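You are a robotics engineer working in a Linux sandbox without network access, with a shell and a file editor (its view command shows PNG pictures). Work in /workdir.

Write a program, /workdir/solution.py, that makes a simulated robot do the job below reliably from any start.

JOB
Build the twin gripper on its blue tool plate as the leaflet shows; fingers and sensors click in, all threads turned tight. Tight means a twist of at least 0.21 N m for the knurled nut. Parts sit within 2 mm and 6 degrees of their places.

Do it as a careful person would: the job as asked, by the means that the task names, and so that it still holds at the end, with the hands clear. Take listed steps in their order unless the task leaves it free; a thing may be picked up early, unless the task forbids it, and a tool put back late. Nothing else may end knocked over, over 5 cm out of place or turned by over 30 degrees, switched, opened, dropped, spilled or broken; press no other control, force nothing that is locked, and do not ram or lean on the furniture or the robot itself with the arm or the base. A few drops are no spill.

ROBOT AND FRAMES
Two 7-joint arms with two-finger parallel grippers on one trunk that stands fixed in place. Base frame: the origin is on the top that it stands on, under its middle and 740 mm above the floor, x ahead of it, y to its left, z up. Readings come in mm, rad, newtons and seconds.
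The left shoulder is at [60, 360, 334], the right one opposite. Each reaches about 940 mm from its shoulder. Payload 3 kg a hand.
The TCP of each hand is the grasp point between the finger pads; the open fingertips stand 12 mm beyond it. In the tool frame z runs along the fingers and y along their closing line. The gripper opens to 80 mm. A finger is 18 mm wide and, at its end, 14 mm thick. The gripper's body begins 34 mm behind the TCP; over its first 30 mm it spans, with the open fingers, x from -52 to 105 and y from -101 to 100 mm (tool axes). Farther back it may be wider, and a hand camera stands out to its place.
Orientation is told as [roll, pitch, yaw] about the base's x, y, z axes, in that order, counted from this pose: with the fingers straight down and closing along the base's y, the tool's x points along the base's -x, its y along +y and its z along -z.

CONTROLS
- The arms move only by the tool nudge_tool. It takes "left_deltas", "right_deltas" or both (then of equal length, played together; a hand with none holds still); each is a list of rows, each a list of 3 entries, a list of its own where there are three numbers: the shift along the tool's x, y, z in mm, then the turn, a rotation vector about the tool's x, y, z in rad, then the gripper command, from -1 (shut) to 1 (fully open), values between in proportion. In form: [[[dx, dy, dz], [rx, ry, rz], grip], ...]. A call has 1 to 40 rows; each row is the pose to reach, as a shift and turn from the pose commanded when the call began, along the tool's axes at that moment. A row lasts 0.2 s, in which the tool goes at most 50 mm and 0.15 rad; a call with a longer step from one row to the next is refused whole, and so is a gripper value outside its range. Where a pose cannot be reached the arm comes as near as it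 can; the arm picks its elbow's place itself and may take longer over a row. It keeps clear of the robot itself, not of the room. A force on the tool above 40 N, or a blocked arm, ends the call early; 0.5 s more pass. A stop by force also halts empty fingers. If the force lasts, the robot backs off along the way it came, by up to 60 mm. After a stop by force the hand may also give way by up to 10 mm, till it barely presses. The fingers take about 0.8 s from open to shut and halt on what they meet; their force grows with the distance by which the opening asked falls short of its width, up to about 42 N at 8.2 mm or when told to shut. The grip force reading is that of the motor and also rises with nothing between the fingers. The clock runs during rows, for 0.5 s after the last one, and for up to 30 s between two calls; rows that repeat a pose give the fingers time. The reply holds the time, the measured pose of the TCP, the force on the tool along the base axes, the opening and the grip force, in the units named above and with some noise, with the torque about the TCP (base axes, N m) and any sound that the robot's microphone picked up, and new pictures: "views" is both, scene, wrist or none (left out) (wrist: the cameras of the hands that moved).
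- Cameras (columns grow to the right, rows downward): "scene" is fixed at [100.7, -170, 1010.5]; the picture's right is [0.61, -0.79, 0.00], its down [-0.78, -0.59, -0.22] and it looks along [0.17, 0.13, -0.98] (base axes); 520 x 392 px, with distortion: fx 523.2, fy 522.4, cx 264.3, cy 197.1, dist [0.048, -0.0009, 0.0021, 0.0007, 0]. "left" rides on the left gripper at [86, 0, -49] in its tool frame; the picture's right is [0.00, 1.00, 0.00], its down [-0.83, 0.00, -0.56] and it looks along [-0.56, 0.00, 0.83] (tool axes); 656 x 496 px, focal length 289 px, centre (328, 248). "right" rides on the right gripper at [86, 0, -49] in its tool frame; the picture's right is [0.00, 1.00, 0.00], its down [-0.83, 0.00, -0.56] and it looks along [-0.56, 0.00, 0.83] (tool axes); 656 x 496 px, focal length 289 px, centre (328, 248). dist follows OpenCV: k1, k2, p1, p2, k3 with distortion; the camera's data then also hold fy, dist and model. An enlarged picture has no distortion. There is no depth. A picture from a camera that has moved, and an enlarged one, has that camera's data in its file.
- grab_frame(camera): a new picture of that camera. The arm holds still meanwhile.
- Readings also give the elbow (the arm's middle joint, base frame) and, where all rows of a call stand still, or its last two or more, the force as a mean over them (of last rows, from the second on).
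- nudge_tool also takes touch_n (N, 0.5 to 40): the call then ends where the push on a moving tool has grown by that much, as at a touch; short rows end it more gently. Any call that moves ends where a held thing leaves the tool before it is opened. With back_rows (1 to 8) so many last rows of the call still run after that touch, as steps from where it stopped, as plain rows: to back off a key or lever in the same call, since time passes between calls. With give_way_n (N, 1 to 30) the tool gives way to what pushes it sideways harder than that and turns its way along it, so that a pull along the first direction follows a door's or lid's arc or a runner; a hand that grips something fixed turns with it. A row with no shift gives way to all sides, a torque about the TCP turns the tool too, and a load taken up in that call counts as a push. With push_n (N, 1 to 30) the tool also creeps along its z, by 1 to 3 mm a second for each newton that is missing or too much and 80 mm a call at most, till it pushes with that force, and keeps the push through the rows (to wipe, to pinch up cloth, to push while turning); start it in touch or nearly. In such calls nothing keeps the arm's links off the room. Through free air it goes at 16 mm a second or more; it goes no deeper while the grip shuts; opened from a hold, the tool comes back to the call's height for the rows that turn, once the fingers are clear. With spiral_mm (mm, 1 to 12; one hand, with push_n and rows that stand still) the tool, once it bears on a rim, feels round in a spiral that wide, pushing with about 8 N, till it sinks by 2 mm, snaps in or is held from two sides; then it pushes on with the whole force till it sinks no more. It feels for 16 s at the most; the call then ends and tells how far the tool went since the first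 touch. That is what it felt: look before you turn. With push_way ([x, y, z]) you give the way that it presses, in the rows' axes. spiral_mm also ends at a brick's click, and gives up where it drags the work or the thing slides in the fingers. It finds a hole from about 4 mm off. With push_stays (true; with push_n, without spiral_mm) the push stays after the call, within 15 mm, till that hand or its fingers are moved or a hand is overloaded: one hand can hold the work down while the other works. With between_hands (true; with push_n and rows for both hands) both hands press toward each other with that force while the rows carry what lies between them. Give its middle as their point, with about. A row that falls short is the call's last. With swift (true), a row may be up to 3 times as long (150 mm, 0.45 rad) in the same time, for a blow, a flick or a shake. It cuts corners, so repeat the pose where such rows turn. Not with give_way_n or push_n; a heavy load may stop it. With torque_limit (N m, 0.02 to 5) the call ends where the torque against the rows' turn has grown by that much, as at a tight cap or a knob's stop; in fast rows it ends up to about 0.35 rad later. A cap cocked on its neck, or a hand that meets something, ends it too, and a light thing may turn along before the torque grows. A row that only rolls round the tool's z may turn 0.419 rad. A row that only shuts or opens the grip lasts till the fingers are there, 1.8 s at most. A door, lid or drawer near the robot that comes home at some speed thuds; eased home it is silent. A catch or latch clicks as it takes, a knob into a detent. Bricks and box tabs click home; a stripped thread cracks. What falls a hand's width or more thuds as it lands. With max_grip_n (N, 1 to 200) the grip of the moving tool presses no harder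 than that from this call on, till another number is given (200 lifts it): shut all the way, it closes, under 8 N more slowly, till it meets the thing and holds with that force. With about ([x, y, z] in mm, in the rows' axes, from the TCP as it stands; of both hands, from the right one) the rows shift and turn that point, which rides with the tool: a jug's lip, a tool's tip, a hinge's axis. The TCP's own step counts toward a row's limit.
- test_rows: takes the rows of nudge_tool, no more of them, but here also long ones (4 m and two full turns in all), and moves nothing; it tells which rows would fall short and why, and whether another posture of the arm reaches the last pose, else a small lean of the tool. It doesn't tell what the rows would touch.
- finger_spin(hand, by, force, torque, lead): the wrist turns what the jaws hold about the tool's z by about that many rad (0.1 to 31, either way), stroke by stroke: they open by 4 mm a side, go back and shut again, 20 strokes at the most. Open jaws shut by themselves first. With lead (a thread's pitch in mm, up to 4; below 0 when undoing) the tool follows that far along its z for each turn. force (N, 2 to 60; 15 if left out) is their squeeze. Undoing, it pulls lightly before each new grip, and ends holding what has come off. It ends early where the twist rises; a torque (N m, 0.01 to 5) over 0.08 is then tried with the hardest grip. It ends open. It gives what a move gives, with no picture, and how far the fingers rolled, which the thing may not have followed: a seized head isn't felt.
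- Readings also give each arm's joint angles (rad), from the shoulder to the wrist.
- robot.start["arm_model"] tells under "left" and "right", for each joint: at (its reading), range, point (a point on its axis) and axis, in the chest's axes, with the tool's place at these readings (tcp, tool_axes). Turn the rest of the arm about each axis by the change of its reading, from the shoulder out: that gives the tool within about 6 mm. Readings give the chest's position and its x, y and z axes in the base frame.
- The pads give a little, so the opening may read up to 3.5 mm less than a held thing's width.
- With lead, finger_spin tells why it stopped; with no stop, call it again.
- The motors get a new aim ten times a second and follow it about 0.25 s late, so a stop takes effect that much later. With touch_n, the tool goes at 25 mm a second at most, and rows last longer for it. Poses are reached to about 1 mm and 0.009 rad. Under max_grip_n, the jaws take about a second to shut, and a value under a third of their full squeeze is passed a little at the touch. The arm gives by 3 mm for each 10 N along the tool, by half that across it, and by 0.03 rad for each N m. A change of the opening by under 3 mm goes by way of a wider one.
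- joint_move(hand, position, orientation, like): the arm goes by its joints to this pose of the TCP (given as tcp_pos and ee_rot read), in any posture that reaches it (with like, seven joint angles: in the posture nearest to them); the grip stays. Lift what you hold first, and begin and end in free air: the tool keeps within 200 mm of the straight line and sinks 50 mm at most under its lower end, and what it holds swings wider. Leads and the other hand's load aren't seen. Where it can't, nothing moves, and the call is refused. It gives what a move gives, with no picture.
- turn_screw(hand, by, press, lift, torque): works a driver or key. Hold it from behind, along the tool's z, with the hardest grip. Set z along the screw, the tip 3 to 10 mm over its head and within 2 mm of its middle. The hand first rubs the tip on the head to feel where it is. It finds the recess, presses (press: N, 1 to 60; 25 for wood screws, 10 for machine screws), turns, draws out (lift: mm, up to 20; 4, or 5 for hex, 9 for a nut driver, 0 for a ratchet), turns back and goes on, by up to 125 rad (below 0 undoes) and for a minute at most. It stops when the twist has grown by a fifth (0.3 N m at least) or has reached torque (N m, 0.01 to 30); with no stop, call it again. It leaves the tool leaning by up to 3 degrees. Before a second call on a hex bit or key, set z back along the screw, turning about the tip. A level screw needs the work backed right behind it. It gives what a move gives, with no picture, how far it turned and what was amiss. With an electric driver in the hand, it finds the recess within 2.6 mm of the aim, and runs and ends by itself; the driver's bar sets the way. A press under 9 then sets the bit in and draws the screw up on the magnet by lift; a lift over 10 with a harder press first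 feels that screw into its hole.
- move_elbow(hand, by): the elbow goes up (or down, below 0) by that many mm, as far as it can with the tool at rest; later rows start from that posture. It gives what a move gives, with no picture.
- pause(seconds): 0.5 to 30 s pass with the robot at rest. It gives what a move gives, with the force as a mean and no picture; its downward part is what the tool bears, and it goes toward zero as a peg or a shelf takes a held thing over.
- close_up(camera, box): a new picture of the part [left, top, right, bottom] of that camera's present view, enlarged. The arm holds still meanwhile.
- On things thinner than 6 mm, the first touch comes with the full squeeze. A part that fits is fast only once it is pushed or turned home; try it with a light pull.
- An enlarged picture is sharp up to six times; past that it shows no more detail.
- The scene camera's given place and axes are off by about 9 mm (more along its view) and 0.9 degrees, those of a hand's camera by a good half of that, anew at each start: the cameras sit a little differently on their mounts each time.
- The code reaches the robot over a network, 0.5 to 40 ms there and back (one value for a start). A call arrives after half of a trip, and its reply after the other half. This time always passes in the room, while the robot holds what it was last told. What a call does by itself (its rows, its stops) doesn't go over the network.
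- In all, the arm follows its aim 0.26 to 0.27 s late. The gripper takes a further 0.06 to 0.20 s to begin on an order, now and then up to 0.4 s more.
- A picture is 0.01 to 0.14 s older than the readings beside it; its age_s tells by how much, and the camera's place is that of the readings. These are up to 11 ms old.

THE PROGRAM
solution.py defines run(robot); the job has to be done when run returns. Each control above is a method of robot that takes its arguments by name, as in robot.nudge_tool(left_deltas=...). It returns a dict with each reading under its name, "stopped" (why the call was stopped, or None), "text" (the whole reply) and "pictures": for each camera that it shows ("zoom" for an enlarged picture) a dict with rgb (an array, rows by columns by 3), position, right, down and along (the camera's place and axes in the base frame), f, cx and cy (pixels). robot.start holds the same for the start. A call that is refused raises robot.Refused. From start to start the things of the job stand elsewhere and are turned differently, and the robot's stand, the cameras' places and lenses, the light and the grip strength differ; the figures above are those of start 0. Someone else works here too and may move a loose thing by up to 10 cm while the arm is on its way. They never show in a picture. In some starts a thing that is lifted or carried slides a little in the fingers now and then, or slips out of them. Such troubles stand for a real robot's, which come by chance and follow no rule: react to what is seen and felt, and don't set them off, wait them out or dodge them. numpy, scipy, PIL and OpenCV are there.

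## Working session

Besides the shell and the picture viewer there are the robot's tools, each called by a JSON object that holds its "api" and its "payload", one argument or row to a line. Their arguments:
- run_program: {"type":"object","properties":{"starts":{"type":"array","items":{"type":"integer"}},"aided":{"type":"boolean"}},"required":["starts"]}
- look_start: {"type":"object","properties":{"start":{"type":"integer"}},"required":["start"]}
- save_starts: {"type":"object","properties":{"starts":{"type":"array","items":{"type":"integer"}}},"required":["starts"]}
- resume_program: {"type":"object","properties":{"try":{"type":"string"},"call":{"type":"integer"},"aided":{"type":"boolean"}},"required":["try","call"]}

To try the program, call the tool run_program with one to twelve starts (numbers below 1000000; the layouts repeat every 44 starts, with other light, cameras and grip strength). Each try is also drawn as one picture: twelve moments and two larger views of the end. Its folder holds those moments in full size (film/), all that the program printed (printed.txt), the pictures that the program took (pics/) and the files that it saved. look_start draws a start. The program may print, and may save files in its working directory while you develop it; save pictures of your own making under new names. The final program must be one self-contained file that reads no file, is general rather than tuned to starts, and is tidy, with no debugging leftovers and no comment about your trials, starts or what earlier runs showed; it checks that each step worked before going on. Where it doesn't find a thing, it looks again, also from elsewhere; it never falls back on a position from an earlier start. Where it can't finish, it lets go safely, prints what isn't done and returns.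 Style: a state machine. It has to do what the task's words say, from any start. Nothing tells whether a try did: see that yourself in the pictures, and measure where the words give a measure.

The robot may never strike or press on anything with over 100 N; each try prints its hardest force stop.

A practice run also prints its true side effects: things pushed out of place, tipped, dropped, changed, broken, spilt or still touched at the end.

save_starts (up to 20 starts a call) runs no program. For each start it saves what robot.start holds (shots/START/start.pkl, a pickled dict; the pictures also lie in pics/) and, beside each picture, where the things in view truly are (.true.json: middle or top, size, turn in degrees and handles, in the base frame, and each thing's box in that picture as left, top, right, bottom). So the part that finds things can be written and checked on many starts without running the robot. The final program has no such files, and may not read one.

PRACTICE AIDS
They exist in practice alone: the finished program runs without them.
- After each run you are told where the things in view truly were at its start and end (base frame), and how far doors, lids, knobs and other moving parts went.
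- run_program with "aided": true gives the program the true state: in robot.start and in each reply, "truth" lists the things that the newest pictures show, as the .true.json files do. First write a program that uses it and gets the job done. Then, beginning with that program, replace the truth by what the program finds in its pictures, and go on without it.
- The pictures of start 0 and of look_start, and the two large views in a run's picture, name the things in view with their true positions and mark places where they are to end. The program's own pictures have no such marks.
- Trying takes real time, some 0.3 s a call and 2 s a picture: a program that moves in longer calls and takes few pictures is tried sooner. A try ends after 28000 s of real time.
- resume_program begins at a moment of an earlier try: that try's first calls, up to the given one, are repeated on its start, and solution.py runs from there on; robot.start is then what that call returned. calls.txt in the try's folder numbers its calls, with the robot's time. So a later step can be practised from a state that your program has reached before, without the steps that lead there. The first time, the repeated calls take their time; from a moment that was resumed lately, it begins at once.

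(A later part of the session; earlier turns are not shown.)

```bash
cd /workdir; cat src/a_head.py src/b_shapes.py
```

```text
"""Builds the twin gripper on its tool plate.

The hand cameras survey the mat and are calibrated on the plate. A state machine then fetches
one part after the other, fits it by sight and touch, and checks it before it goes on.
Lengths are in mm, angles in rad, and a pose is a 4 x 4 matrix in the base frame.
"""
import contextlib
import functools
import itertools
from dataclasses import dataclass

import cv2
import numpy as np
from scipy import ndimage
from scipy.spatial.transform import Rotation


# ---------------------------------------------------------------- poses

X, Y, Z = np.eye(3)
NO_POINTS = np.zeros((0, 3))
DOWN = np.diag([-1.0, 1.0, -1.0, 1.0])  # the tool with its fingers straight down


def shift(x=0.0, y=0.0, z=0.0):
    pose = np.eye(4)
    pose[:3, 3] = x, y, z
    return pose


def turn(vector):
    pose = np.eye(4)
    pose[:3, :3] = Rotation.from_rotvec(vector).as_matrix()
    return pose


def turned(point, angle):
    """The pose that turns things about the vertical through a point."""
    return shift(*point) @ turn(angle * Z) @ shift(*-point)


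def twist(six):
    """The pose made of a shift and a rotation vector."""
    return shift(*six[:3]) @ turn(six[3:])


def untwist(pose):
    return np.r_[pose[:3, 3], Rotation.from_matrix(pose[:3, :3]).as_rotvec()]


def inverse(pose):
    return np.linalg.inv(pose)


def carry(pose, points):
    """Points given in a frame, in the frame that holds its pose (or each of its poses)."""
    return np.asarray(points) @ np.swapaxes(pose[..., :3, :3], -1, -2) + pose[..., None, :3, 3]


def unit(vectors):
    return vectors / np.maximum(np.linalg.norm(vectors, axis=-1, keepdims=True), 1e-9)


def distance(a, b):
    """How far two poses are apart, seen from above."""
    return float(np.linalg.norm(a[:2, 3] - b[:2, 3]))


def spread(low, high, step):
    """Evenly spaced values from low to high, at most a step apart."""
    return np.linspace(low, high, int(np.ceil(abs(high - low) / step)) + 1)


def circle(count):
    return np.arange(count) * 2 * np.pi / count


class Trouble(Exception):
    """A step did not go as planned."""


class NoWay(Trouble):
    """An arm cannot get to where it should go."""


# ---------------------------------------------------------------- shapes

def line(a, b, step):
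    """Samples of a straight edge: rows of a point and the edge's direction there."""
    a, b = np.asarray(a, float), np.asarray(b, float)
    count = max(1, round(np.linalg.norm(b - a) / step))
    points = a + (b - a) * ((np.arange(count) + 0.5) / count)[:, None]
    return np.hstack([points, np.tile(unit(b - a), (count, 1))])


def ring(x, y, z, radius, step):
    angle = circle(max(10, round(2 * np.pi * radius / step)))
    cos, sin, flat = np.cos(angle), np.sin(angle), np.zeros_like(angle)
    return np.c_[x + radius * cos, y + radius * sin, z + flat, -sin, cos, flat]


def across_slab(start, way, low, high):
    """Between which shares of its way a ray is within the bounds."""
    way = np.where(abs(way) < 1e-9, 1e-9, way)
    a, b = (low - start) / way, (high - start) / way
    return np.minimum(a, b), np.maximum(a, b)


class Box:
    """A block; one without thickness is a mark on a face."""

    def __init__(self, a, b, paint=None):
        self.low, self.high = np.minimum(a, b).astype(float), np.maximum(a, b).astype(float)
        self.paint = paint
        self.flat = (self.high - self.low).min() == 0
        self.corners = np.array(list(itertools.product(*zip(self.low, self.high))))

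    def moved(self, offset):
        return Box(self.low + offset, self.high + offset, self.paint)

    def holds(self, points, margin=0.0):
        return ((points >= self.low - margin) & (points <= self.high + margin)).all(-1)

    def blocks(self, points, eye):
        enter, leave = across_slab(points, eye - points, self.low + 0.2, self.high - 0.2)
        return np.maximum(enter.max(-1), 0) < np.minimum(leave.min(-1), 1)

    def skin(self, step):
        """Points on the faces, with their normals."""
        faces = []
        for axis, (level, sign) in itertools.product(range(3), ((self.low, -1), (self.high, 1))):
            lines = [spread(low, high, step) for low, high in zip(self.low, self.high)]
            lines[axis] = level[axis:axis + 1]
            face = np.stack(np.meshgrid(*lines), -1).reshape(-1, 3)
            faces.append(np.hstack([face, np.tile(sign * np.eye(3)[axis], (len(face), 1))]))
        return np.vstack(faces)

    def inner(self, depth):
        """The same shape with its faces' borders left out by so much."""
        depth = np.minimum(depth, (self.high - self.low) / 2)
        return Box(self.low + depth, self.high - depth), depth

    def edges(self, step):
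        corners = np.unique(self.corners, axis=0)
        return np.vstack([line(a, b, step) for a, b in itertools.combinations(corners, 2)
                          if np.count_nonzero(a - b) == 1])

    def outline(self, eye, step):
        return np.zeros((0, 6))


class Rod:
    """An upright cylinder with chamfered ends; one without height is a round mark."""

    def __init__(self, radius, bottom, top, paint=None, at=(0, 0), chamfer=0.0):
        self.radius, self.bottom, self.top, self.chamfer = radius, bottom, top, chamfer
        self.at, self.paint, self.flat = np.array(at, float), paint, bottom == top

    def moved(self, offset):
        return Rod(self.radius, self.bottom + offset[2], self.top + offset[2], self.paint,
                   self.at + offset[:2], self.chamfer)

    def holds(self, points, margin=0.0):
        return ((np.linalg.norm(points[..., :2] - self.at, axis=-1) <= self.radius + margin)
                & (points[..., 2] >= self.bottom - margin) & (points[..., 2] <= self.top + margin))

    def blocks(self, points, eye):
        way = eye - points
        enter, leave = across_slab(points[:, 2], way[:, 2], self.bottom + 0.2, self.top - 0.2)
        enter, leave = np.maximum(enter, 0), np.minimum(leave, 1)
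        offset, way = points[:, :2] - self.at, way[:, :2]
        nearest = np.clip(-(offset * way).sum(1) / ((way ** 2).sum(1) + 1e-9), enter, leave)
        return (enter < leave) & (np.linalg.norm(offset + nearest[:, None] * way, axis=1) < self.radius - 0.2)

    def skin(self, step):
        faces = []
        for z in spread(self.bottom, self.top, step):
            rim = ring(*self.at, z, self.radius, step)
            faces.append(np.hstack([rim[:, :3], np.cross(rim[:, 3:], Z)]))
        for (z, sign), radius in itertools.product(((self.bottom, -1), (self.top, 1)),
                                                   spread(0, self.radius, step)[1:]):
            rim = ring(*self.at, z, radius, step)
            faces.append(np.hstack([rim[:, :3], np.tile(sign * Z, (len(rim), 1))]))
        return np.vstack(faces)

    def inner(self, depth):
        depth = np.array([depth, depth, min(depth, (self.top - self.bottom) / 2)])
        return Rod(self.radius - depth[0], self.bottom + depth[2], self.top - depth[2], at=self.at), depth

    def edges(self, step):
        return np.vstack([ring(*self.at, z, self.radius, step)
                          for z in {self.bottom + self.chamfer, self.top - self.chamfer}])

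    def outline(self, eye, step):
        """The two lines along which the side turns away from the eye."""
        offset = eye[:2] - self.at
        if self.flat or np.linalg.norm(offset) < 3 * self.radius:
            return np.zeros((0, 6))
        angles = np.arctan2(offset[1], offset[0]) + np.arccos(self.radius / np.linalg.norm(offset)) * np.r_[-1, 1]
        feet = self.at + self.radius * np.c_[np.cos(angles), np.sin(angles)]
        return np.vstack([line((*foot, self.bottom + 1), (*foot, self.top - 1), step) for foot in feet])


PAINTS = ('mat', 'grey', 'dark', 'blue', 'green', 'orange', 'yellow', 'brass')


class Kind:
    """The shape of one sort of thing, with the samples by which pictures are matched to it."""

    def __init__(self, name, shapes, rests=(np.eye(4),), step=2.0, rounded=False):
        self.name, self.shapes, self.step, self.rounded = name, shapes, step, rounded
        self.solids = [shape for shape in shapes if not shape.flat]
        self.points = np.vstack([solid.skin(1.9)[:, :3] for solid in self.solids])
        self.coarse = np.vstack([solid.skin(9)[:, :3] for solid in self.solids])
        self.middle = (self.points.min(0) + self.points.max(0)) / 2
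        self.radius = np.linalg.norm(self.points - self.middle, axis=1).max()
        self.rests = [self.on_table(rest) for rest in rests]
        self.attitudes = [turn(tilt * X) @ turn(spin * Z) @ shift(*-self.middle) for tilt in spread(0, np.pi, 0.4)
                          for spin in circle(1 if rounded else max(1, round(12 * np.sin(tilt))))]
        self.edges = np.vstack([self.creases(shape) for shape in shapes])
        self.patches = np.vstack([self.painted(shape) for shape in shapes if shape.paint])

    def on_table(self, pose):
        """The pose with the thing's middle over the origin and its lowest point at zero."""
        x, y, _ = carry(pose, [self.middle])[0]
        return shift(-x, -y, -carry(pose, self.points)[:, 2].min()) @ pose

    def holds(self, points, margin=0.0):
        return np.any([solid.holds(points, margin) for solid in self.solids], axis=0)

    def blocks(self, points, eye):
        return np.any([solid.blocks(points, eye) for solid in self.solids], axis=0)

    def creases(self, shape):
        """A shape's edges, less those where it runs flush into another one."""
        edges = shape.edges(self.step)
        if shape.flat or isinstance(shape, Rod):
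            return edges
        first = np.roll(edges[:, 3:], 1, axis=1)
        second = np.roll(first, 1, axis=1)
        filled = sum(self.holds(edges[:, :3] + 0.2 * (a * first + b * second)).astype(int)
                     for a, b in itertools.product((-1, 1), repeat=2))
        return edges[filled % 2 == 1]

    def painted(self, shape):
        """Rows of a point on the open surface, its normal and the number of its paint."""
        inner, depth = shape.inner(1.3)
        skin = inner.skin(1.5 * self.step)
        skin[:, :3] += skin[:, 3:] * depth
        keep = ~self.holds(skin[:, :3] + 0.5 * skin[:, 3:])
        if shape.flat:
            keep &= self.holds(skin[:, :3] - 0.5 * skin[:, 3:]) & (abs(skin[:, 3:]) @ depth == 0)
        else:
            for mark in self.shapes:
                keep &= ~(mark.flat & mark.holds(skin[:, :3], 1.0))
        return np.c_[skin[keep], np.full(keep.sum(), PAINTS.index(shape.paint))]

    def visible_edges(self, eye):
        edges = np.vstack([self.edges] + [solid.outline(eye, self.step) for solid in self.solids])
        rays = unit(eye - edges[:, :3])
        return edges[~self.blocks(edges[:, :3] + 1.2 * rays, eye) & (abs((rays * edges[:, 3:]).sum(1)) < 0.95)]

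    def visible_patches(self, eye):
        patches = self.patches[(unit(eye - self.patches[:, :3]) * self.patches[:, 3:6]).sum(1) > 0.35]
        return patches[~self.blocks(patches[:, :3], eye)]


def finger(name, paint, side):
    """A finger whose blade stands on the given side (in x) of its base."""
    shapes = [Box((-4.5, -4.5, 0), (4.5, 4.5, 9), 'grey'), Box((-8, -8, 9), (8, 8, 21), paint),
              Box((0, -8, 21), (8 * side, 8, 53), paint)]
    rests = [np.eye(4), turn(np.pi / 2 * X), turn(-np.pi / 2 * X), turn(side * np.pi / 2 * Y),
             turn(-side * (np.pi / 2 + 0.245) * Y), turn(np.pi * X)]
    return Kind(name, shapes, rests)


SIDES = (-1, 1)
PLATE = Kind('tool plate', [
    Box((-90, -60, 0), (90, 60, 12), 'blue'), Box((-25, -53, 12), (25, -39, 12), 'grey'),
    *[Rod(4, 12, 27, at=(52 * side, -42), chamfer=1.0) for side in SIDES],
    *[Rod(radius, 12, 12, at=(52 * side, y)) for side in SIDES for radius, y in ((7, 12), (5, 47))]], step=4.0)
BUSH = Kind('centring bush', [
    Rod(6, 0, 19, 'brass', chamfer=1.0), Rod(3, 19, 19, 'dark'), Rod(3, 0, 0, 'dark')],
    [np.eye(4), turn(np.pi / 2 * X)], step=1.5, rounded=True)
BODY = Kind('gripper body', [
    Box((-23, -14, 0), (23, 14, 46), 'grey'), Box((-14, -68, 0), (14, -14, 8), 'grey'),
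    *[Box((2.5 * side, -11, 46), (22.5 * side, 11, 58), 'grey') for side in SIDES],
    *[Box((7.2 * side, -5.3, 58), (17.8 * side, 5.3, 58), 'dark') for side in SIDES],
    Box((-23, -14, 18), (23, -14, 28), 'dark'), Rod(4.6, 8, 8, at=(0, -54))],
    [np.eye(4), turn(np.pi / 2 * Y), turn(-np.pi / 2 * Y), turn(-np.pi / 2 * X), turn(np.pi * X),
     turn(0.72 * X)], step=3.0)
NUT = Kind('knurled nut', [
    Rod(14, 5.7, 16, 'grey', chamfer=0.6), Rod(9, 0, 5.7, 'grey'), Rod(4.3, 16, 16), Rod(4.3, 0, 0)],
    [np.eye(4), turn(np.pi / 2 * X), turn(np.pi * X)], rounded=True)
SENSOR = Kind('sleeve sensor', [
    Rod(4, 0, 8.2, 'grey', chamfer=0.6), Rod(8.4, 8.2, 12.4, 'grey'), Rod(6, 12.4, 32.3, 'grey'),
    Rod(7, 32.3, 58, 'yellow', chamfer=0.4)],
    [np.eye(4), turn(1.6 * X), turn(np.pi * X)], rounded=True)
VEE = finger('vee finger', 'green', 1)
FLAT = finger('flat finger', 'orange', -1)
HOLES = [(x, y) for x in (-22, 22) for y in (-22, 22)]  # of the finger stand
STAND_FEET = [Box((-62, -12, 0), (62, 12, 3.3), 'grey'), *[Rod(5, 3.3, 5.5, at=(52 * side, 0)) for side in SIDES]]
FINGER_STAND = Kind('finger stand', [
    Box((-40, -40, 0), (40, 40, 15.8), 'grey'), *STAND_FEET,
    *[Box((x - 4.6, y - 4.6, 15.8), (x + 4.6, y + 4.6, 15.8)) for x, y in HOLES]], step=4.0)
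SENSOR_STAND = Kind('sensor stand', [
    Box((-40, -15, 0), (40, 15, 15.8), 'grey'), *STAND_FEET,
    *[Rod(4.7, 15.8, 15.8, at=(22 * side, 0)) for side in SIDES]], step=4.0)
PARTS = (BUSH, BODY, NUT, SENSOR, VEE, FLAT)
FINGERS = (VEE, FLAT)
CLICKING = (SENSOR, VEE, FLAT)
```

```bash
cd /workdir; cat src/c_vision.py src/d_space.py
```

```text
# ---------------------------------------------------------------- pictures

PICTURE = np.array([656.0, 496.0])
FOCAL = 289.0
MAT_COLOUR = np.array([-0.31, -0.2, 4.7], np.float32)
CAMERA = shift(86, 0, -49) @ turn(-0.595 * Y) @ turn(np.pi / 2 * Z)  # in the tool frame


def edge_field(image, floor):
    """Per pixel the clear edge that runs there, as cos and sin of twice its normal's angle."""
    dx, dy = (cv2.Sobel(image, cv2.CV_32F, *order, scale=1 / 8) for order in ((1, 0), (0, 1)))
    xx, yy, xy = (cv2.GaussianBlur((a * b).sum(2), (0, 0), 0.6) for a, b in ((dx, dx), (dy, dy), (dx, dy)))
    return np.dstack([xx - yy, 2 * xy]) / (xx + yy + floor ** 2)[..., None]


def sample(image, pixels):
    """An image's values at an array of pixels; zero outside of it."""
    flat = pixels.reshape(-1, 2).astype(np.float32)
    padded = np.resize(flat, (len(flat) // 1000 + 1, 1000, 2))
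    values = cv2.remap(image, padded, None, cv2.INTER_LINEAR)
    return values.reshape(-1, *image.shape[2:])[:len(flat)].reshape(pixels.shape[:-1] + image.shape[2:])


def ramp(values, none, full):
    """Zero at one bound and beyond, one at the other bound and beyond."""
    return np.clip((values - none) / (full - none), 0, 1)


class View:
    """One picture of a hand camera."""

    def __init__(self, picture, arm, past_load=False):
        self.arm, self.opening = arm, arm.width
        self.covered = [arm.load] if past_load and len(arm.load) else []
        self.rgb = picture['rgb']
        self.focal, self.centre = picture['f'], np.array([picture['cx'], picture['cy']]) - 0.5
        self.reported = shift(*picture['position'])
        axes = np.array([picture['right'], picture['down'], picture['along']]).T
        self.reported[:3, :3] = Rotation.from_matrix(axes).as_matrix()
        self.tool = self.reported @ inverse(CAMERA)
        colours = self.colours()[::4, ::4]
        greenish = (abs(colours - MAT_COLOUR) < (0.15, 0.15, 1.2)).all(-1)
        if greenish.mean() > 0.25 and self.focal < 1.5 * FOCAL:
            arm.mat_colour = np.median(colours[greenish], axis=0)

    @property
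    def pose(self):
        return self.reported @ self.arm.mount

    @property
    def eye(self):
        return self.pose[:3, 3]

    def project(self, points):
        seen = carry(inverse(self.pose), points)
        return seen[..., :2] / np.maximum(seen[..., 2:], 1) * self.focal + self.centre

    def scale(self, point):
        """Pixels per mm at a point."""
        return self.focal / max((point - self.eye) @ self.pose[:3, 2], 1)

    def colours(self):
        """Per pixel the logarithms of red over green, of blue over green and of green."""
        red, green, blue = cv2.split(np.log(cv2.GaussianBlur(self.rgb.astype(np.float32), (0, 0), 0.7) + 4))
        return np.dstack([red - green, blue - green, green])

    def paints(self):
        """Per pixel how well it matches each paint (0 to 255), judged against the mat's colour."""
        red, blue, light = cv2.split(self.colours() - self.arm.mat_colour)
        matches = {
            'mat': ramp(np.hypot(red, blue), 0.12, 0.06) * ramp(light, -1.6, -1.1),
            'grey': ramp(np.hypot(red - 0.3, blue - 0.13), 0.22, 0.13) * ramp(light, -1.3, -0.8),
            'dark': ramp(light, -0.3, -0.8),
            'blue': ramp(blue - red, 0.15, 0.4) * ramp(blue, 0.15, 0.3),
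            'green': ramp(red, -0.15, -0.4) * ramp(blue, 0.2, 0.0),
            'orange': ramp(red, 0.48, 0.62) * ramp(blue, 0.0, -0.2),
            'yellow': ramp(blue, -0.15, -0.35) * ramp(abs(red - 0.38), 0.25, 0.15) * ramp(light, -0.8, -0.4),
            'brass': ramp(blue - 0.4 * red, -0.1, -0.25) * ramp(abs(red - 0.3), 0.5, 0.38)}
        return (255 * np.dstack([matches[paint] for paint in PAINTS])).astype(np.uint8)

    def tone(self):
        return cv2.GaussianBlur(np.sqrt(self.rgb.astype(np.float32)), (0, 0), 0.6)

    def edge_field(self):
        return edge_field(self.tone, 0.25)

    def free(self):
        """One where the picture is not covered by the hand itself."""
        mask = np.ones(self.rgb.shape[:2], np.uint8)
        for points in [box.corners for box in finger_boxes(self.opening) + HAND[:1]] + self.covered:
            points = carry(self.tool, points + 1.2 * np.sign(points - points.mean(0)))
            cv2.fillConvexPoly(mask, cv2.convexHull(self.project(points).round().astype(np.int32)), 0)
        return cv2.erode(mask, np.ones((5, 5), np.uint8), borderValue=0)

    def sees(self, points, others=()):
        """Which points show in the picture, with other things standing in the way."""
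        seen = sample(self.free, self.project(points)) > 0
        for other in others:
            if seen.any():
                to_other = inverse(other.pose)
                seen[seen] = ~other.kind.blocks(carry(to_other, points[seen]), carry(to_other, [self.eye])[0])
        return seen

    def edges_of(self, kind, pose, others=()):
        """The edge samples of a thing that show in this picture, in its own frame."""
        edges = kind.visible_edges(carry(inverse(pose), [self.eye])[0])
        points = carry(pose, edges[:, :3])
        return edges[self.sees(points + 1.2 * unit(self.eye - points), others)]

    def edge_support(self, kind, pose, others):
        """For each edge sample in view, how clearly the picture has an edge along it."""
        edges = self.edges_of(kind, pose, others)
        points, directions = carry(pose, edges[:, :3]), edges[:, 3:] @ pose[:3, :3].T
        du, dv = unit(self.project(points + 0.1 * directions) - self.project(points)).T
        normals = unit(np.cross(points - self.eye, directions))
        found = sample(self.edge_field, self.project(points + np.array([-0.5, 0, 0.5])[:, None, None] * normals))
        return np.max(found[..., 0] * (dv ** 2 - du ** 2) - found[..., 1] * 2 * du * dv, axis=0)

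    def paint_support(self, kind, pose, others):
        """For each patch in view, how well it has its paint. Bare metal mirrors the mat unless it faces up."""
        patches = kind.visible_patches(carry(inverse(pose), [self.eye])[0])
        points, normals = carry(pose, patches[:, :3]), patches[:, 3:6] @ pose[:3, :3].T
        paints = patches[:, 6].astype(int)
        keep = ((paints > PAINTS.index('dark')) | (normals[:, 2] > 0.6)) & self.sees(points + 0.5 * normals, others)
        return sample(self.paints, self.project(points[keep]))[np.arange(keep.sum()), paints[keep]] / 255

    def find_edges(self, points, directions, reach):
        """For each edge sample a plane through the eye and the picture's nearest edge, and a weight."""
        normals = unit(np.cross(points - self.eye, directions))
        pixel = 1 / self.scale(points.mean(0))
        reach = max(reach, 1.3 * pixel)
        step = max(0.5 * pixel, reach / 12)
        offsets = np.arange(-np.ceil(reach / step) - 2, np.ceil(reach / step) + 3) * step
        grid = points[:, None] + normals[:, None] * offsets[:, None]
        profile = np.mean([sample(self.tone, self.project(grid + along * directions[:, None]))
                           for along in (-0.6, 0, 0.6)], axis=0)
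        slope = np.linalg.norm(profile[:, 2:] - profile[:, :-2], axis=2)
        before, here, after = slope[:, :-2], slope[:, 1:-1], slope[:, 2:]
        offsets = offsets[2:-2]
        appeal = np.where((here >= before) & (here > after), np.sqrt(here), 0) * np.exp(-(offsets / reach) ** 2)
        best = np.arange(len(points)), appeal.argmax(1)
        bend = np.maximum(2 * here[best] - before[best] - after[best], 1e-6)
        offset = offsets[best[1]] + step * np.clip((after[best] - before[best]) / bend / 2, -0.5, 0.5)
        weight = (appeal[best] > 0) * here[best] ** 2 / (here[best] ** 2 + 0.5 ** 2)
        return unit(np.cross(points + normals * offset[:, None] - self.eye, directions)), weight


def fit(kind, views, model, spreads, reaches, others=()):
    """The numbers for which model(numbers, view), a pose, lays a thing's edges on the pictures'."""
    spreads = np.asarray(spreads, float)
    numbers = np.zeros(len(spreads))
    for reach in reaches:
        found = []
        for view in views:
            pose = model(numbers, view)
            edges = view.edges_of(kind, pose, others)
            if len(edges) > 5:
                points = carry(pose, edges[:, :3])
                normals, weights = view.find_edges(points, edges[:, 3:] @ pose[:3, :3].T, reach)
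                slopes = [((carry(model(numbers + 1e-3 * change, view), edges[:, :3]) - points) * normals).sum(1)
                          for change in np.diag(spreads)]
                noise = np.full(len(points), np.hypot(0.15, 0.4 / view.scale(points.mean(0))))
                found.append(np.c_[((points - view.eye) * normals).sum(1), weights, noise, 1e3 * np.array(slopes).T])
        if not found:
            break
        found = np.vstack(found)
        (misses, weights, noise), slopes = found[:, :3].T, found[:, 3:]
        step = np.zeros(len(spreads))
        for _ in range(5):
            trust = weights / noise ** 2 / (1 + ((misses + slopes @ step) / np.maximum(noise, reach / 4)) ** 2) / 6
            step = -np.linalg.solve(slopes.T @ (slopes * trust[:, None]) + np.eye(len(spreads)),
                                    slopes.T @ (misses * trust) + numbers / spreads)
        numbers = numbers + step * spreads
    return numbers


# ---------------------------------------------------------------- the robot's shape and its room

HAND = [Box((-21, -104, -111), (21, 104, -35)),     # palm
        Box((-53, -18, -82), (-21, 18, -45)),       # connector
        Box((78, -14, -82), (112, 14, -49)),        # camera
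        Box((21, -10, -100), (85, 10, -68)),        # its bracket
        Box((-44, -44, -160), (44, 90, -108))]      # flange
FOOT = 60, 360     # where the left arm stands; the right one is opposite
FINGERTIP = 12.5   # how far the fingers reach beyond the TCP
BALL = np.array([[0, 0, -1]] + [[np.cos(a) * r, np.sin(a) * r, z]
                                for r, z in ((1, 0), (0.7, -0.7)) for a in circle(8)])


@functools.lru_cache(maxsize=64)
def finger_boxes(opening):
    layers = ((9, 0, 15, -5, FINGERTIP), (10, 7, 21, -12, -5), (10, 9, 26.5, -36, -12))
    return [Box((-half, side * (opening / 2 + inner), top), (half, side * (opening / 2 + outer), tip))
            for side in (-1, 1) for half, inner, outer, top, tip in layers]


def shell(boxes, step):
    """Points on the boxes, but for their faces toward the wrist."""
    skin = np.vstack([box.skin(step) for box in boxes])
    return np.unique(skin[skin[:, 5] > -1, :3], axis=0)


HAND_POINTS = shell(HAND, 14)


@functools.lru_cache(maxsize=64)
def hand_points(opening):
    return np.vstack([shell(finger_boxes(opening), 9), HAND_POINTS])


class Relief:
    """The height of whatever stands at each place of the table."""
    CELL = 2.0
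    CORNER = np.array([-340.0, -1100.0])
    SIZE = (600, 1100)
    MARGINS = (2, 4, 8, 14, 24)
    NOTHING, WALL = -100.0, 2000.0

    def __init__(self, heights=None):
        self.heights = np.full(self.SIZE, self.NOTHING, np.float32) if heights is None else heights.copy()
        self.widened = {}

    @classmethod
    def cells(cls, points):
        return tuple(np.clip((points[..., axis] - corner) / cls.CELL + 0.5, 0, size - 1).astype(int)
                     for axis, (corner, size) in enumerate(zip(cls.CORNER, cls.SIZE)))

    @classmethod
    @functools.cache
    def places(cls):
        return np.indices(cls.SIZE) * cls.CELL + cls.CORNER[:, None, None]

    @classmethod
    def of_room(cls, edge=-450.0):
        """The arms' feet, the camera mast, the walls, and the shelf that stands beyond the table's right edge."""
        relief = cls()
        x, y = cls.places()
        relief.heights[np.hypot(x - FOOT[0], abs(y) - FOOT[1]) < 99] = 225
        relief.heights[np.hypot(x, y) < 54] = 42
        relief.heights[(abs(y) < 30) & (x > -30) & (x < 73)] = 102
        relief.heights[np.hypot(np.maximum(x + 5, 0), y) < 38] = cls.WALL
        relief.heights[(x > 700) | (x < -300) | (y > 980) | (y < edge - 530) | ((x < 0) & (y < edge - 40))] = cls.WALL
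        return relief

    def add(self, points):
        np.maximum.at(self.heights, self.cells(points), points[:, 2])
        self.widened = {}
        return self

    def widen(self, margin):
        """The heights with everything made wider by the margin."""
        if margin not in self.widened:
            reach = int(np.ceil(margin / self.CELL))
            disc = np.hypot(*(np.indices((2 * reach + 1,) * 2) - reach)) <= reach + 0.3
            self.widened[margin] = cv2.dilate(self.heights, disc.astype(np.uint8))
        return self.widened[margin]

    def clearance(self, points, margins=MARGINS):
        """The room that each set of points has; zero or less where it touches something."""
        cells, heights = np.ravel_multi_index(self.cells(points), self.SIZE), points[..., 2].astype(np.float32)
        return np.max([np.minimum((heights - self.widen(margin).take(cells)).min(-1), margin)
                       for margin in margins], axis=0)


class Kinematics:
    """Joint angles to poses and back, for many poses at once."""
    PARKED = np.array([0.7, 0.22, -1.5, 2.1, 0.2, 0.95, -0.8])  # the shoulder's narrow side faces the other arm's work
    RADII = np.array([72, 64, 62, 58, 58, 64, 64, 64, 60, 60, 60, 56, 44, 56, 56, 56, 48.0])
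    TRUNK, WRIST = slice(0, 5), slice(13, None)  # which of these balls belong to the arm's foot and to its end
    SLACK = 0.45  # a distance from the joints' ends that is wide enough

    def __init__(self, start, side):
        model = start['arm_model'][side]
        chest = shift(*start['chest position'])
        chest[:3, :3] = np.array(start['chest axes']).T
        tool = shift(*model['tcp'])
        tool[:3, :3] = np.array(model['tool_axes']).T
        self.tool = chest @ tool
        self.zero = np.array(model['at'])
        self.low, self.high = np.array(model['range']).T
        self.points = carry(chest, model['point'])
        self.axes = unit(np.array(model['axis']) @ chest[:3, :3].T)
        self.shoulder = self.points[0]
        self.inner_side = -np.sign(self.forward(0 * self.zero[None])[2][0, 5, 1] * self.shoulder[1])

    def forward(self, joints):
        """The tool's poses, and a point and the direction of each joint's axis."""
        frame = np.tile(np.eye(4), (len(joints), 1, 1))
        points, axes = [], []
        for point, axis, angle in zip(self.points, self.axes, (joints - self.zero).T):
            points.append(frame[:, :3, :3] @ point + frame[:, :3, 3])
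            axes.append(frame[:, :3, :3] @ axis)
            frame[:, :3, :3] = frame[:, :3, :3] @ Rotation.from_rotvec(angle[:, None] * axis).as_matrix()
            frame[:, :3, 3] = points[-1] - frame[:, :3, :3] @ point
        return frame @ self.tool, np.stack(points, 1), np.stack(axes, 1)

    def solve(self, poses, seeds):
        """Joint angles near the seeds but away from the joints' ends, and whether they reach the poses."""
        joints = np.array(seeds, float)
        miss = np.ones(len(joints))
        for turn_number in range(22):
            todo = np.flatnonzero((miss > 3e-4) & ((miss < 0.15) | (turn_number < 10)))
            if not len(todo):
                break
            tool, points, axes = self.forward(joints[todo])
            spin = Rotation.from_matrix(poses[todo, :3, :3] @ np.swapaxes(tool[:, :3, :3], 1, 2))
            error = np.hstack([(poses[todo, :3, 3] - tool[:, :3, 3]) / 300, spin.as_rotvec()])
            miss[todo] = np.linalg.norm(error, axis=1)
            slopes = np.concatenate([np.cross(axes, tool[:, None, :3, 3] - points) / 300, axes], 2)
            ease = np.clip(joints[todo], self.low + self.SLACK, self.high - self.SLACK) - joints[todo]
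            ease *= 0.5 * (turn_number < 10)
            error -= (ease[:, None] @ slopes)[:, 0]
            normal = np.swapaxes(slopes, 1, 2) @ slopes + 1e-3 * np.eye(6)
            step = ease + (slopes @ np.linalg.solve(normal, error[..., None]))[..., 0]
            step /= np.maximum(1, abs(step).max(1, keepdims=True) / 0.5)
            joints[todo] = np.clip(joints[todo] + step, self.low + 0.03, self.high - 0.03)
        return joints, miss < 2e-3

    def seeds(self, poses, swivel, flip):
        """Rough joint angles for the poses, with the third and the fifth joint as given."""
        wrist = poses[:, :3, 3] - 210 * poses[:, :3, 2] - self.shoulder
        bearing = np.arctan2(wrist[:, 1], wrist[:, 0])
        seeds = np.tile([0, 0.3, swivel, 2.8, flip, 0.1, 0] if flip else [0, 0.2, swivel, 2.2, 0, 0.75, 0], (len(poses), 1))
        seeds[:, 0] = np.sign(self.axes[0, 2]) * bearing - swivel
        tool, _, axes = self.forward(seeds)
        rest = np.swapaxes(tool[:, :3, :3], 1, 2) @ poses[:, :3, :3]
        roll = np.arctan2(rest[:, 1, 0] - rest[:, 0, 1], rest[:, 0, 0] + rest[:, 1, 1])
        middle = (self.low[6] + self.high[6]) / 2
        seeds[:, 6] = (roll * (axes[:, 6] * tool[:, :3, 2]).sum(1) - middle + np.pi) % (2 * np.pi) - np.pi + middle
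        return seeds

    def slack(self, joints):
        """How far each posture is from a joint's end and from a stretched elbow."""
        ends = np.minimum(joints - self.low, self.high - joints)
        ends[:, 3] = np.minimum(2 * ends[:, 3], joints[:, 3] - 0.7)
        return ends.min(1)

    def balls(self, joints):
        """The middles of balls that cover the arm, from its foot to its flange."""
        tool, points, axes = self.forward(joints)
        shoulder, top, elbow, wrist, flange = (points[:, i] for i in (1, 2, 3, 4, 6))
        back = axes[:, 4] * np.sign(((elbow - wrist) * axes[:, 4]).sum(1, keepdims=True))
        return np.stack(
            [shoulder - drop * Z for drop in (310, 220, 130)]
            + [shoulder + side * 72 * axes[:, 1] for side in SIDES]
            + [shoulder + share * (top - shoulder) for share in (0.25, 0.55, 0.85)]
            + [elbow + side * 52 * axes[:, 3] for side in SIDES]
            + [wrist + length * back + self.inner_side * offset * axes[:, 5]
               for length, offset in ((300, 0), (205, 25), (105, 80), (0, 75), (0, 0))]
            + [flange - length * tool[:, :3, 2] for length in (130, 55)], 1)


def gap_to_balls(points, radii, balls, ball_radii):
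    """The least gap between each set of points (or balls) and its set of balls."""
    square = ((points ** 2).sum(-1)[..., None] + (balls ** 2).sum(-1)[..., None, :]
              - 2 * points @ np.swapaxes(balls, -1, -2))
    return (np.sqrt(np.maximum(square, 0)) - np.reshape(radii, (-1, 1)) - ball_radii).min((-1, -2))
```

```bash
cd /workdir; cat src/e_arm.py src/f_search.py
```

```text
# ---------------------------------------------------------------- one arm

class Arm:
    """Moves one arm and keeps its readings."""
    APART = 22.0  # what the robot keeps between its own links; half of it for the hand
    STYLES = [(0, 0, 1.0)] + [(sign * swivel, sign * flip, share) for sign in SIDES  # third joint, fifth joint, merit
                              for swivel, flip, share in ((0.7, 0, 0.9), (0, 1.2, 0.45), (0, 2.3, 0.3))]

    def __init__(self, robot, side):
        self.robot, self.side = robot, side
        self.kinematics = Kinematics(robot.start, side)
        self.other = None
        self.dice = np.random.default_rng(0)
        self.mount = np.eye(4)      # the hand camera's true pose in its reported one
        self.mat_colour = MAT_COLOUR
        self.load = NO_POINTS  # points of what the fingers hold, in the tool frame
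        self.bias = np.eye(4)       # the tool's pose as the camera's place gives it, against the readings
        self.shunned = []           # postures that led to trouble
        self.snaps = 0              # how many clicks the microphone has heard
        self.read(robot.start)
        self.aim = self.pose
        self.opening = self.width

    def read(self, reply):
        self.pose = (self.bias @ shift(*reply[f'{self.side}_tcp_pos'])
                     @ turn(Rotation.from_euler('xyz', reply[f'{self.side}_ee_rot']).as_rotvec()) @ DOWN)
        self.joints = np.array(reply[f'{self.side}_joint angles'])
        self.force = np.array(reply[f'{self.side}_force'])
        self.moment = np.array(reply[f'{self.side}_moment'])
        self.width = reply[f'{self.side}_grip_width']
        self.squeeze = reply[f'{self.side}_grasp_force']
        self.stopped = reply['stopped']
        self.text = reply['text']
        self.snaps += any(line.startswith('heard') and 'snap' in line for line in self.text.splitlines())

    # -- planning

    def other_balls(self, joints):
        """Balls that cover the other arm and its hand in a posture, and their radii."""
        other = self.other.kinematics
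        hand = carry(other.forward(joints[None])[0][0], [(30, y, -60) for y in (-60, 0, 60)])
        return np.vstack([other.balls(joints[None])[0], hand]), np.r_[Kinematics.RADII, 85, 85, 85]

    def hand_room(self, poses, relief, opening, others):
        """The hand's clearance from the table, the things on it and the other arm."""
        hand = carry(poses, hand_points(opening))
        return np.min([relief.clearance(hand), 10 * (hand[..., 2].min(1) - 1), hand[:, -len(HAND_POINTS):, 2].min(1) - 2,
                       gap_to_balls(hand[:, ::3], 0, *others) - self.APART / 2], axis=0)

    def arm_room(self, joints, relief, others):
        """The clearance of the arm's links, and that of the hand from the arm's own foot."""
        balls, radii = self.kinematics.balls(joints), Kinematics.RADII
        trunk, wrist, links = Kinematics.TRUNK, Kinematics.WRIST, slice(Kinematics.TRUNK.stop, None)
        skin = (balls[:, links, None] + radii[links, None, None] * BALL).reshape(len(joints), -1, 3)
        hand = carry(self.kinematics.forward(joints)[0], HAND_POINTS[::3])
        return np.min([relief.clearance(skin),
                       gap_to_balls(balls[:, links], radii[links], *others) - self.APART,
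                       gap_to_balls(balls[:, wrist], radii[wrist], balls[:, trunk], radii[trunk]) - self.APART / 2,
                       gap_to_balls(hand, 0, balls[:, trunk], radii[trunk]) - self.APART / 2], axis=0)

    def postures(self, poses, relief, opening, rise=0.0):
        """For each pose its best posture, that posture after a rise, and their merit (zero: none)."""
        poses, kinematics = np.reshape(poses, (-1, 4, 4)), self.kinematics
        raised, others = shift(z=rise) @ poses, self.other_balls(Kinematics.PARKED)
        best, merit, hand_room = np.zeros((2, len(poses), 7)), np.zeros(len(poses)), np.zeros(len(poses))
        reach = np.linalg.norm((carry(poses, [-210 * Z])[:, 0] - kinematics.shoulder)[:, :2], axis=1)
        for todo in np.array_split(np.flatnonzero(reach < 790), len(poses) // 400 + 1):
            hand_room[todo] = self.hand_room(poses[todo], relief, opening, others)
        for swivel, flip, share in self.STYLES:
            todo = np.flatnonzero((hand_room >= 2) & (merit < 0.9 * share * np.sqrt(ramp(hand_room, 0, 20)))
                                  & (reach < (350 if flip else 790)))
            if len(todo):
                low, reached = kinematics.solve(poses[todo], kinematics.seeds(poses[todo], swivel, flip))
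                todo, low = todo[reached], low[reached]
            if len(todo):
                high, reached = kinematics.solve(raised[todo], low)
                slack = np.minimum(kinematics.slack(low), kinematics.slack(high))
                room = np.min([hand_room[todo], self.arm_room(low, relief, others), self.arm_room(high, relief, others)], 0)
                value = share * np.sqrt(ramp(room, 0, 20) * ramp(slack, 0, Kinematics.SLACK))
                value *= 0.3 ** sum(abs(high - posture).max(1) < 0.25 for posture in self.shunned)
                better = reached & (slack > 0.1) & (room >= 2) & (value > merit[todo])
                merit[todo[better]] = value[better]
                best[:, todo[better]] = low[better], high[better]
        return best[0], best[1], merit

    def path_room(self, postures, relief):
        """The clearance at each step of a way through the postures."""
        steps = np.vstack([a + (b - a) * spread(0, 1, 0.04 / max(abs(b - a).max(), 0.04))[:, None]
                           for a, b in zip(postures, postures[1:])])
        poses, others = self.kinematics.forward(steps)[0], self.other_balls(self.other.joints)
        rooms = [self.hand_room(poses, relief, round(self.width), others), self.arm_room(steps, relief, others)]
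        if len(self.load):
            rooms.append(relief.clearance(carry(poses, self.load)))
        return np.min(rooms, axis=0)

    def routes(self, goal):
        """Ways to a posture, as lists of postures: straight on, ever higher, then by detours."""
        ends = np.array([self.joints, goal])
        poses = self.kinematics.forward(ends)[0]
        yield [goal]
        raised = [[], []]
        for height in (140, 190, 250, 330):
            poses[:, 2, 3] = np.maximum(poses[:, 2, 3], height)
            tops, reached = self.kinematics.solve(poses, ends)
            for i in np.flatnonzero(reached & (abs(tops - ends).max(1) > 0.03)):
                raised[i] = [tops[i]]
                yield raised[0] + raised[1] + [goal]
        shares = self.dice.uniform(0.25, 0.75, (90, 1))
        vias = ends[0] + shares * (ends[1] - ends[0])
        vias[:, :4] += self.dice.normal(0, (0.2, 0.25, 0.4, 0.25), (90, 4))
        vias[:, 5] = np.pi - vias[:, 1] - vias[:, 3]
        heights = self.kinematics.forward(vias)[0][:, 2, 3]
        vias = vias[(self.kinematics.slack(vias) > 0.15) & (heights > 170) & (heights < 480)]
        for via in sorted(vias, key=lambda via: np.linalg.norm(via - ends, axis=1).sum())[:24]:
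            yield [via, goal]
            if raised[0] or raised[1]:
                yield raised[0] + [via] + raised[1] + [goal]

    # -- moving

    def best_route(self, goal, relief, skip):
        """The first route that leaves enough room, else the roomiest; so many are passed over."""
        best, best_share = None, 0.0
        for route in itertools.islice(self.routes(goal), skip, None):
            room = self.path_room([self.joints] + route, relief)
            steps = np.arange(len(room))
            wanted = np.minimum(np.minimum(room[0] + 2 * steps, room[-1] + 2 * steps[::-1]), 14)
            share = np.min(np.where(room >= wanted - 0.5, 1, room / np.maximum(wanted, 1)))
            if share > best_share:
                best, best_share = route, share
            if best_share >= 1:
                break
        return best

    def travel(self, goal, relief):
        """Goes to a posture; where the robot refuses one route, by another."""
        for skip in (0, 3, 9):
            route = self.best_route(goal, relief, skip)
            if route and all(self.jump(joints) for joints in route):
                return
            if not route and not self.rise_above(200):
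                break
        self.shunned.append(goal)
        raise NoWay(f'no free way for the {self.side} arm')

    def jump(self, joints, splits=3):
        """Goes straight by the joints, in parts if the robot would not follow that way; tells whether it arrived."""
        poses = self.kinematics.forward(np.linspace(self.joints, joints, 13))[0]
        path = poses[:, :3, 3]
        chord = np.linspace(path[0], path[-1], len(path))
        if np.linalg.norm(path - chord, axis=1).max() < 175 and path[:, 2].min() > chord[:, 2].min() - 40:
            angles = Rotation.from_matrix((poses[-1] @ DOWN)[:3, :3]).as_euler('xyz')
            with contextlib.suppress(self.robot.Refused):
                self.read(self.robot.joint_move(hand=self.side, position=path[-1].tolist(),
                                                orientation=angles.tolist(), like=joints.tolist()))
                self.aim = self.pose
                if self.stopped:
                    raise Trouble(self.stopped)
                return True
        return splits > 0 and self.jump((self.joints + joints) / 2, splits - 1) and self.jump(joints, splits - 1)

    def park(self, relief):
        off = abs(self.joints - Kinematics.PARKED)
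        if off[[1, 3, 5]].max() > 0.1 or off[[0, 2]].sum() > 0.5:
            self.travel(Kinematics.PARKED, relief)

    def play(self, rows, **options):
        """Runs rows of a pose, as six numbers from the present aim, and an opening; tells whether all ran."""
        deltas = [[way[:3].tolist(), way[3:].tolist(), opening / 40 - 1] for way, opening in rows]
        try:
            self.read(self.robot.nudge_tool(**{f'{self.side}_deltas': deltas}, **options))
        except self.robot.Refused as refusal:
            raise NoWay(f'the {self.side} arm refused to move: {refusal}') from refusal
        way, self.opening = rows[-1]
        done = not self.stopped and 'out of reach' not in self.text
        if self.stopped and "row's line" in self.stopped and np.linalg.norm(way[:3]) > 0.1:
            gone = untwist(inverse(self.aim) @ self.pose)[:3]
            self.aim = self.aim @ twist(way * (gone @ way[:3]) / (way[:3] @ way[:3]))
        else:
            self.aim = self.aim @ twist(way) if done and 'push_n' not in options else self.pose
        return done

    def move(self, goal=None, opening=None, step=40.0, roll=0.14, rest=0, **options):
        """Moves the tool in a straight line, by rows of at most the given step and roll, and then rests."""
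        way = np.zeros(6) if goal is None else untwist(inverse(self.aim) @ goal)
        opening = self.opening if opening is None else float(np.clip(opening, 0, 80))
        count = int(np.clip(np.ceil(max(np.linalg.norm(way[:3]) / step, np.linalg.norm(way[3:]) / roll)), 1, 40 - rest))
        return self.play([(way * min(1.0, (i + 1) / count), opening) for i in range(count + rest)], **options)

    def wind(self, stroke, shut, wide, **options):
        """Turns what is between the fingers clockwise by as many strokes as one call holds; ends open."""
        rolls = [angle * np.r_[0, 0, 0, Z] for angle in spread(0, stroke, 0.4)]
        rows = [(way, shut) for way in rolls + rolls[-1:]] + [(way, wide) for way in rolls[::-1] + rolls[:1]]
        return self.play(rows * (40 // len(rows)), **options)

    def rise(self, height, **options):
        return self.move(shift(z=height) @ self.aim, **options)

    def rise_above(self, level):
        """Rises till no point of the hand or its load is under the level; tells whether it had to."""
        lack = level - carry(self.pose, np.vstack([hand_points(round(self.width)), self.load]))[:, 2].min()
        if lack > 5:
            self.rise(lack, step=20)
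        return lack > 5

    def ease(self):
        """Gives way until the hand barely presses on anything."""
        for _ in range(3):
            if np.linalg.norm(self.force) > 3.5:
                self.move(shift(*self.force * (0.12, 0.12, 0.25)) @ self.aim, rest=1)

    def pause(self):
        self.read(self.robot.pause(seconds=0.5))

    # -- looking

    def camera(self, tool):
        return tool @ CAMERA @ self.mount

    def look(self, at=None, zoom=1.0, past_load=False):
        """A picture from the hand's camera, enlarged round a point if one is given."""
        if at is None:
            reply = self.robot.grab_frame(camera=self.side)
        else:
            seen = carry(inverse(self.camera(self.pose)), [at])[0]
            half = PICTURE / 2 / zoom
            middle = np.clip(PICTURE / 2 + FOCAL * seen[:2] / seen[2], half, PICTURE - half)
            box = np.r_[middle - half, middle + half].round().astype(int).tolist()
            reply = self.robot.close_up(camera=self.side, box=box)
        view = View(reply['pictures'][self.side if at is None else 'zoom'], self, past_load)
        self.bias = shift(*(view.tool - self.pose)[:3, 3]) @ self.bias
        self.aim = self.pose = view.tool
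        return view


# ---------------------------------------------------------------- finding things

FOUND, PLAIN = 0.6, 0.74  # the ratings from which a thing counts as seen, and as plainly seen


@dataclass(eq=False)
class Thing:
    kind: Kind
    pose: np.ndarray
    rating: float = 0.0

    @property
    def middle(self):
        return carry(self.pose, [self.kind.middle])[0]

    @property
    def points(self):
        return carry(self.pose, self.kind.points)

    @property
    def plain(self):
        """Whether it was clearly seen, and stands or lies squarely on the table."""
        return self.rating > PLAIN and any(abs(self.pose[2] - rest[2]).max() < 0.01 for rest in self.kind.rests)

    def overlap(self, other):
        """The share of the smaller thing that is inside the larger one."""
        if np.linalg.norm(self.middle - other.middle) > self.kind.radius + other.kind.radius:
            return 0.0
        small, large = sorted((self, other), key=lambda thing: thing.kind.radius)
        return large.kind.holds(carry(inverse(large.pose), small.points), 0.3).mean()


def rate(kind, pose, views, others=()):
    """How well the pictures bear out a thing at a pose: about 0.8 if it is there, None if it is hidden."""
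    edges = np.concatenate([view.edge_support(kind, pose, others) for view in views])
    paints = np.concatenate([view.paint_support(kind, pose, others) for view in views])
    if len(edges) < 20 or len(paints) < 4:
        return None
    return float(np.sqrt(max(edges.mean(), 0) * paints.mean()))


def refine(thing, views, others=(), freedom=(3, 3, 0, 0, 0, 0.15), reaches=(3, 2, 1.2, 1)):
    """The thing shifted and turned about its middle, within the freedom, to fit the pictures."""
    middle = thing.middle
    free = np.flatnonzero(freedom)

    def model(numbers, _=None):
        six = np.zeros(6)
        six[free] = numbers
        return shift(*middle) @ twist(six) @ shift(*-middle) @ thing.pose

    views = [view for view in views if view.sees(carry(thing.pose, thing.kind.coarse)).any()]
    if not views:
        return Thing(thing.kind, thing.pose)
    pose = model(fit(thing.kind, views, model, np.array(freedom)[free], reaches, others))
    return Thing(thing.kind, pose, rate(thing.kind, pose, views, others) or 0.0)


class Volume:
    """The mean of what several pictures show at each point of a grid above the table."""
    LEVEL = 4.0
    LEVELS = 33
    BORDER = 56  # cells
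    FULL = 16    # the whole number that stands for one in the maps

    def __init__(self, views, low, high):
        first, last = (np.array(Relief.cells(np.array(corner))) for corner in (low, high))
        self.window = tuple(slice(a, b) for a, b in zip(first, last))
        self.places = np.dstack([place[self.window] for place in Relief.places()])
        self.shape = self.places.shape[:2]
        self.views, self.layer = views, functools.cache(self.make_layer)

    def paint(self, name, height):
        inner = slice(self.BORDER, -self.BORDER)
        return self.layer(round(height / self.LEVEL))[PAINTS.index(name), inner, inner] / self.FULL

    def make_layer(self, level):
        """One map for each paint and two for the edges, with a blank border."""
        points = np.dstack([self.places, np.full(self.shape, level * self.LEVEL)])
        total, count = np.zeros(self.shape + (len(PAINTS) + 2,), np.float32), np.zeros(self.shape, np.float32)
        for view in self.views:
            pixels = view.project(points)
            seen = cv2.erode(sample(view.free, pixels), np.ones((3, 3), np.uint8))
            paints, edges = sample(view.paints, pixels) / np.float32(255), edge_field(sample(view.tone, pixels), 0.35)
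            total += np.dstack([paints, edges]) * seen[..., None]
            count += seen
        maps = np.moveaxis(np.rint(self.FULL * total / (count[..., None] + 0.2)), -1, 0).astype(np.int16)
        return np.pad(maps, ((0, 0), (self.BORDER,) * 2, (self.BORDER,) * 2))

    def gather(self, points, channels, weights):
        """For a thing at each place, the weighted sum of the maps at its samples."""
        cells = np.rint(points / (Relief.CELL, Relief.CELL, self.LEVEL)).astype(int)
        cells = np.clip(cells + (self.BORDER, self.BORDER, 0), 0, (2 * self.BORDER, 2 * self.BORDER, self.LEVELS - 1))
        total = np.zeros(self.shape, np.int16)
        for (i, j, level), channel, weight in zip(cells, channels, np.rint(self.FULL * weights).astype(np.int16)):
            if weight:
                total += weight * self.layer(int(level))[channel, i:i + self.shape[0], j:j + self.shape[1]]
        return total / np.float32(self.FULL ** 2)

    def match(self, pose, edges, patches):
        """For each place how well a thing with these samples would fit there."""
        points, (dx, dy, _) = carry(pose, edges[:, :3]), pose[:3, :3] @ edges[:, 3:].T
        channels = np.repeat([len(PAINTS), len(PAINTS) + 1], len(edges))
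        along = self.gather(np.vstack([points, points]), channels, np.r_[dx ** 2 - dy ** 2, -2 * dx * dy])
        painted = self.gather(carry(pose, patches[:, :3]), patches[:, 6].astype(int), np.ones(len(patches)))
        return np.maximum(along, 0) * painted / np.float32(len(edges) * len(patches))

    def candidates(self, kind, rest, count):
        """The likeliest poses for a thing that rests in the given way, by what shows of it from above."""
        upright = kind.rounded and abs(rest[2, 2]) > 0.99
        poses = [turn(yaw * Z) @ rest for yaw in circle(1 if upright else int(np.clip(kind.radius, 16, 60)) // 2 * 2)]
        eye = carry(inverse(rest), [3000 * Z])[0]
        edges, patches = kind.visible_edges(eye), kind.visible_patches(eye)
        best, best_pose = np.zeros(self.shape, np.float32), np.zeros(self.shape, np.uint8)
        for number, pose in enumerate(poses):
            scores = self.match(pose, edges[::len(edges) // 90 + 1], patches[::len(patches) // 50 + 1])
            best_pose[scores > best] = number
            np.maximum(best, scores, out=best)
        peaks = np.argwhere((best == cv2.dilate(best, np.ones((7, 7), np.uint8))) & (best > 0.04))
        peaks = sorted(map(tuple, peaks), key=lambda peak: -best[peak])[:count]
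        return [Thing(kind, shift(*self.places[peak]) @ poses[best_pose[peak]], np.sqrt(best[peak])) for peak in peaks]
```

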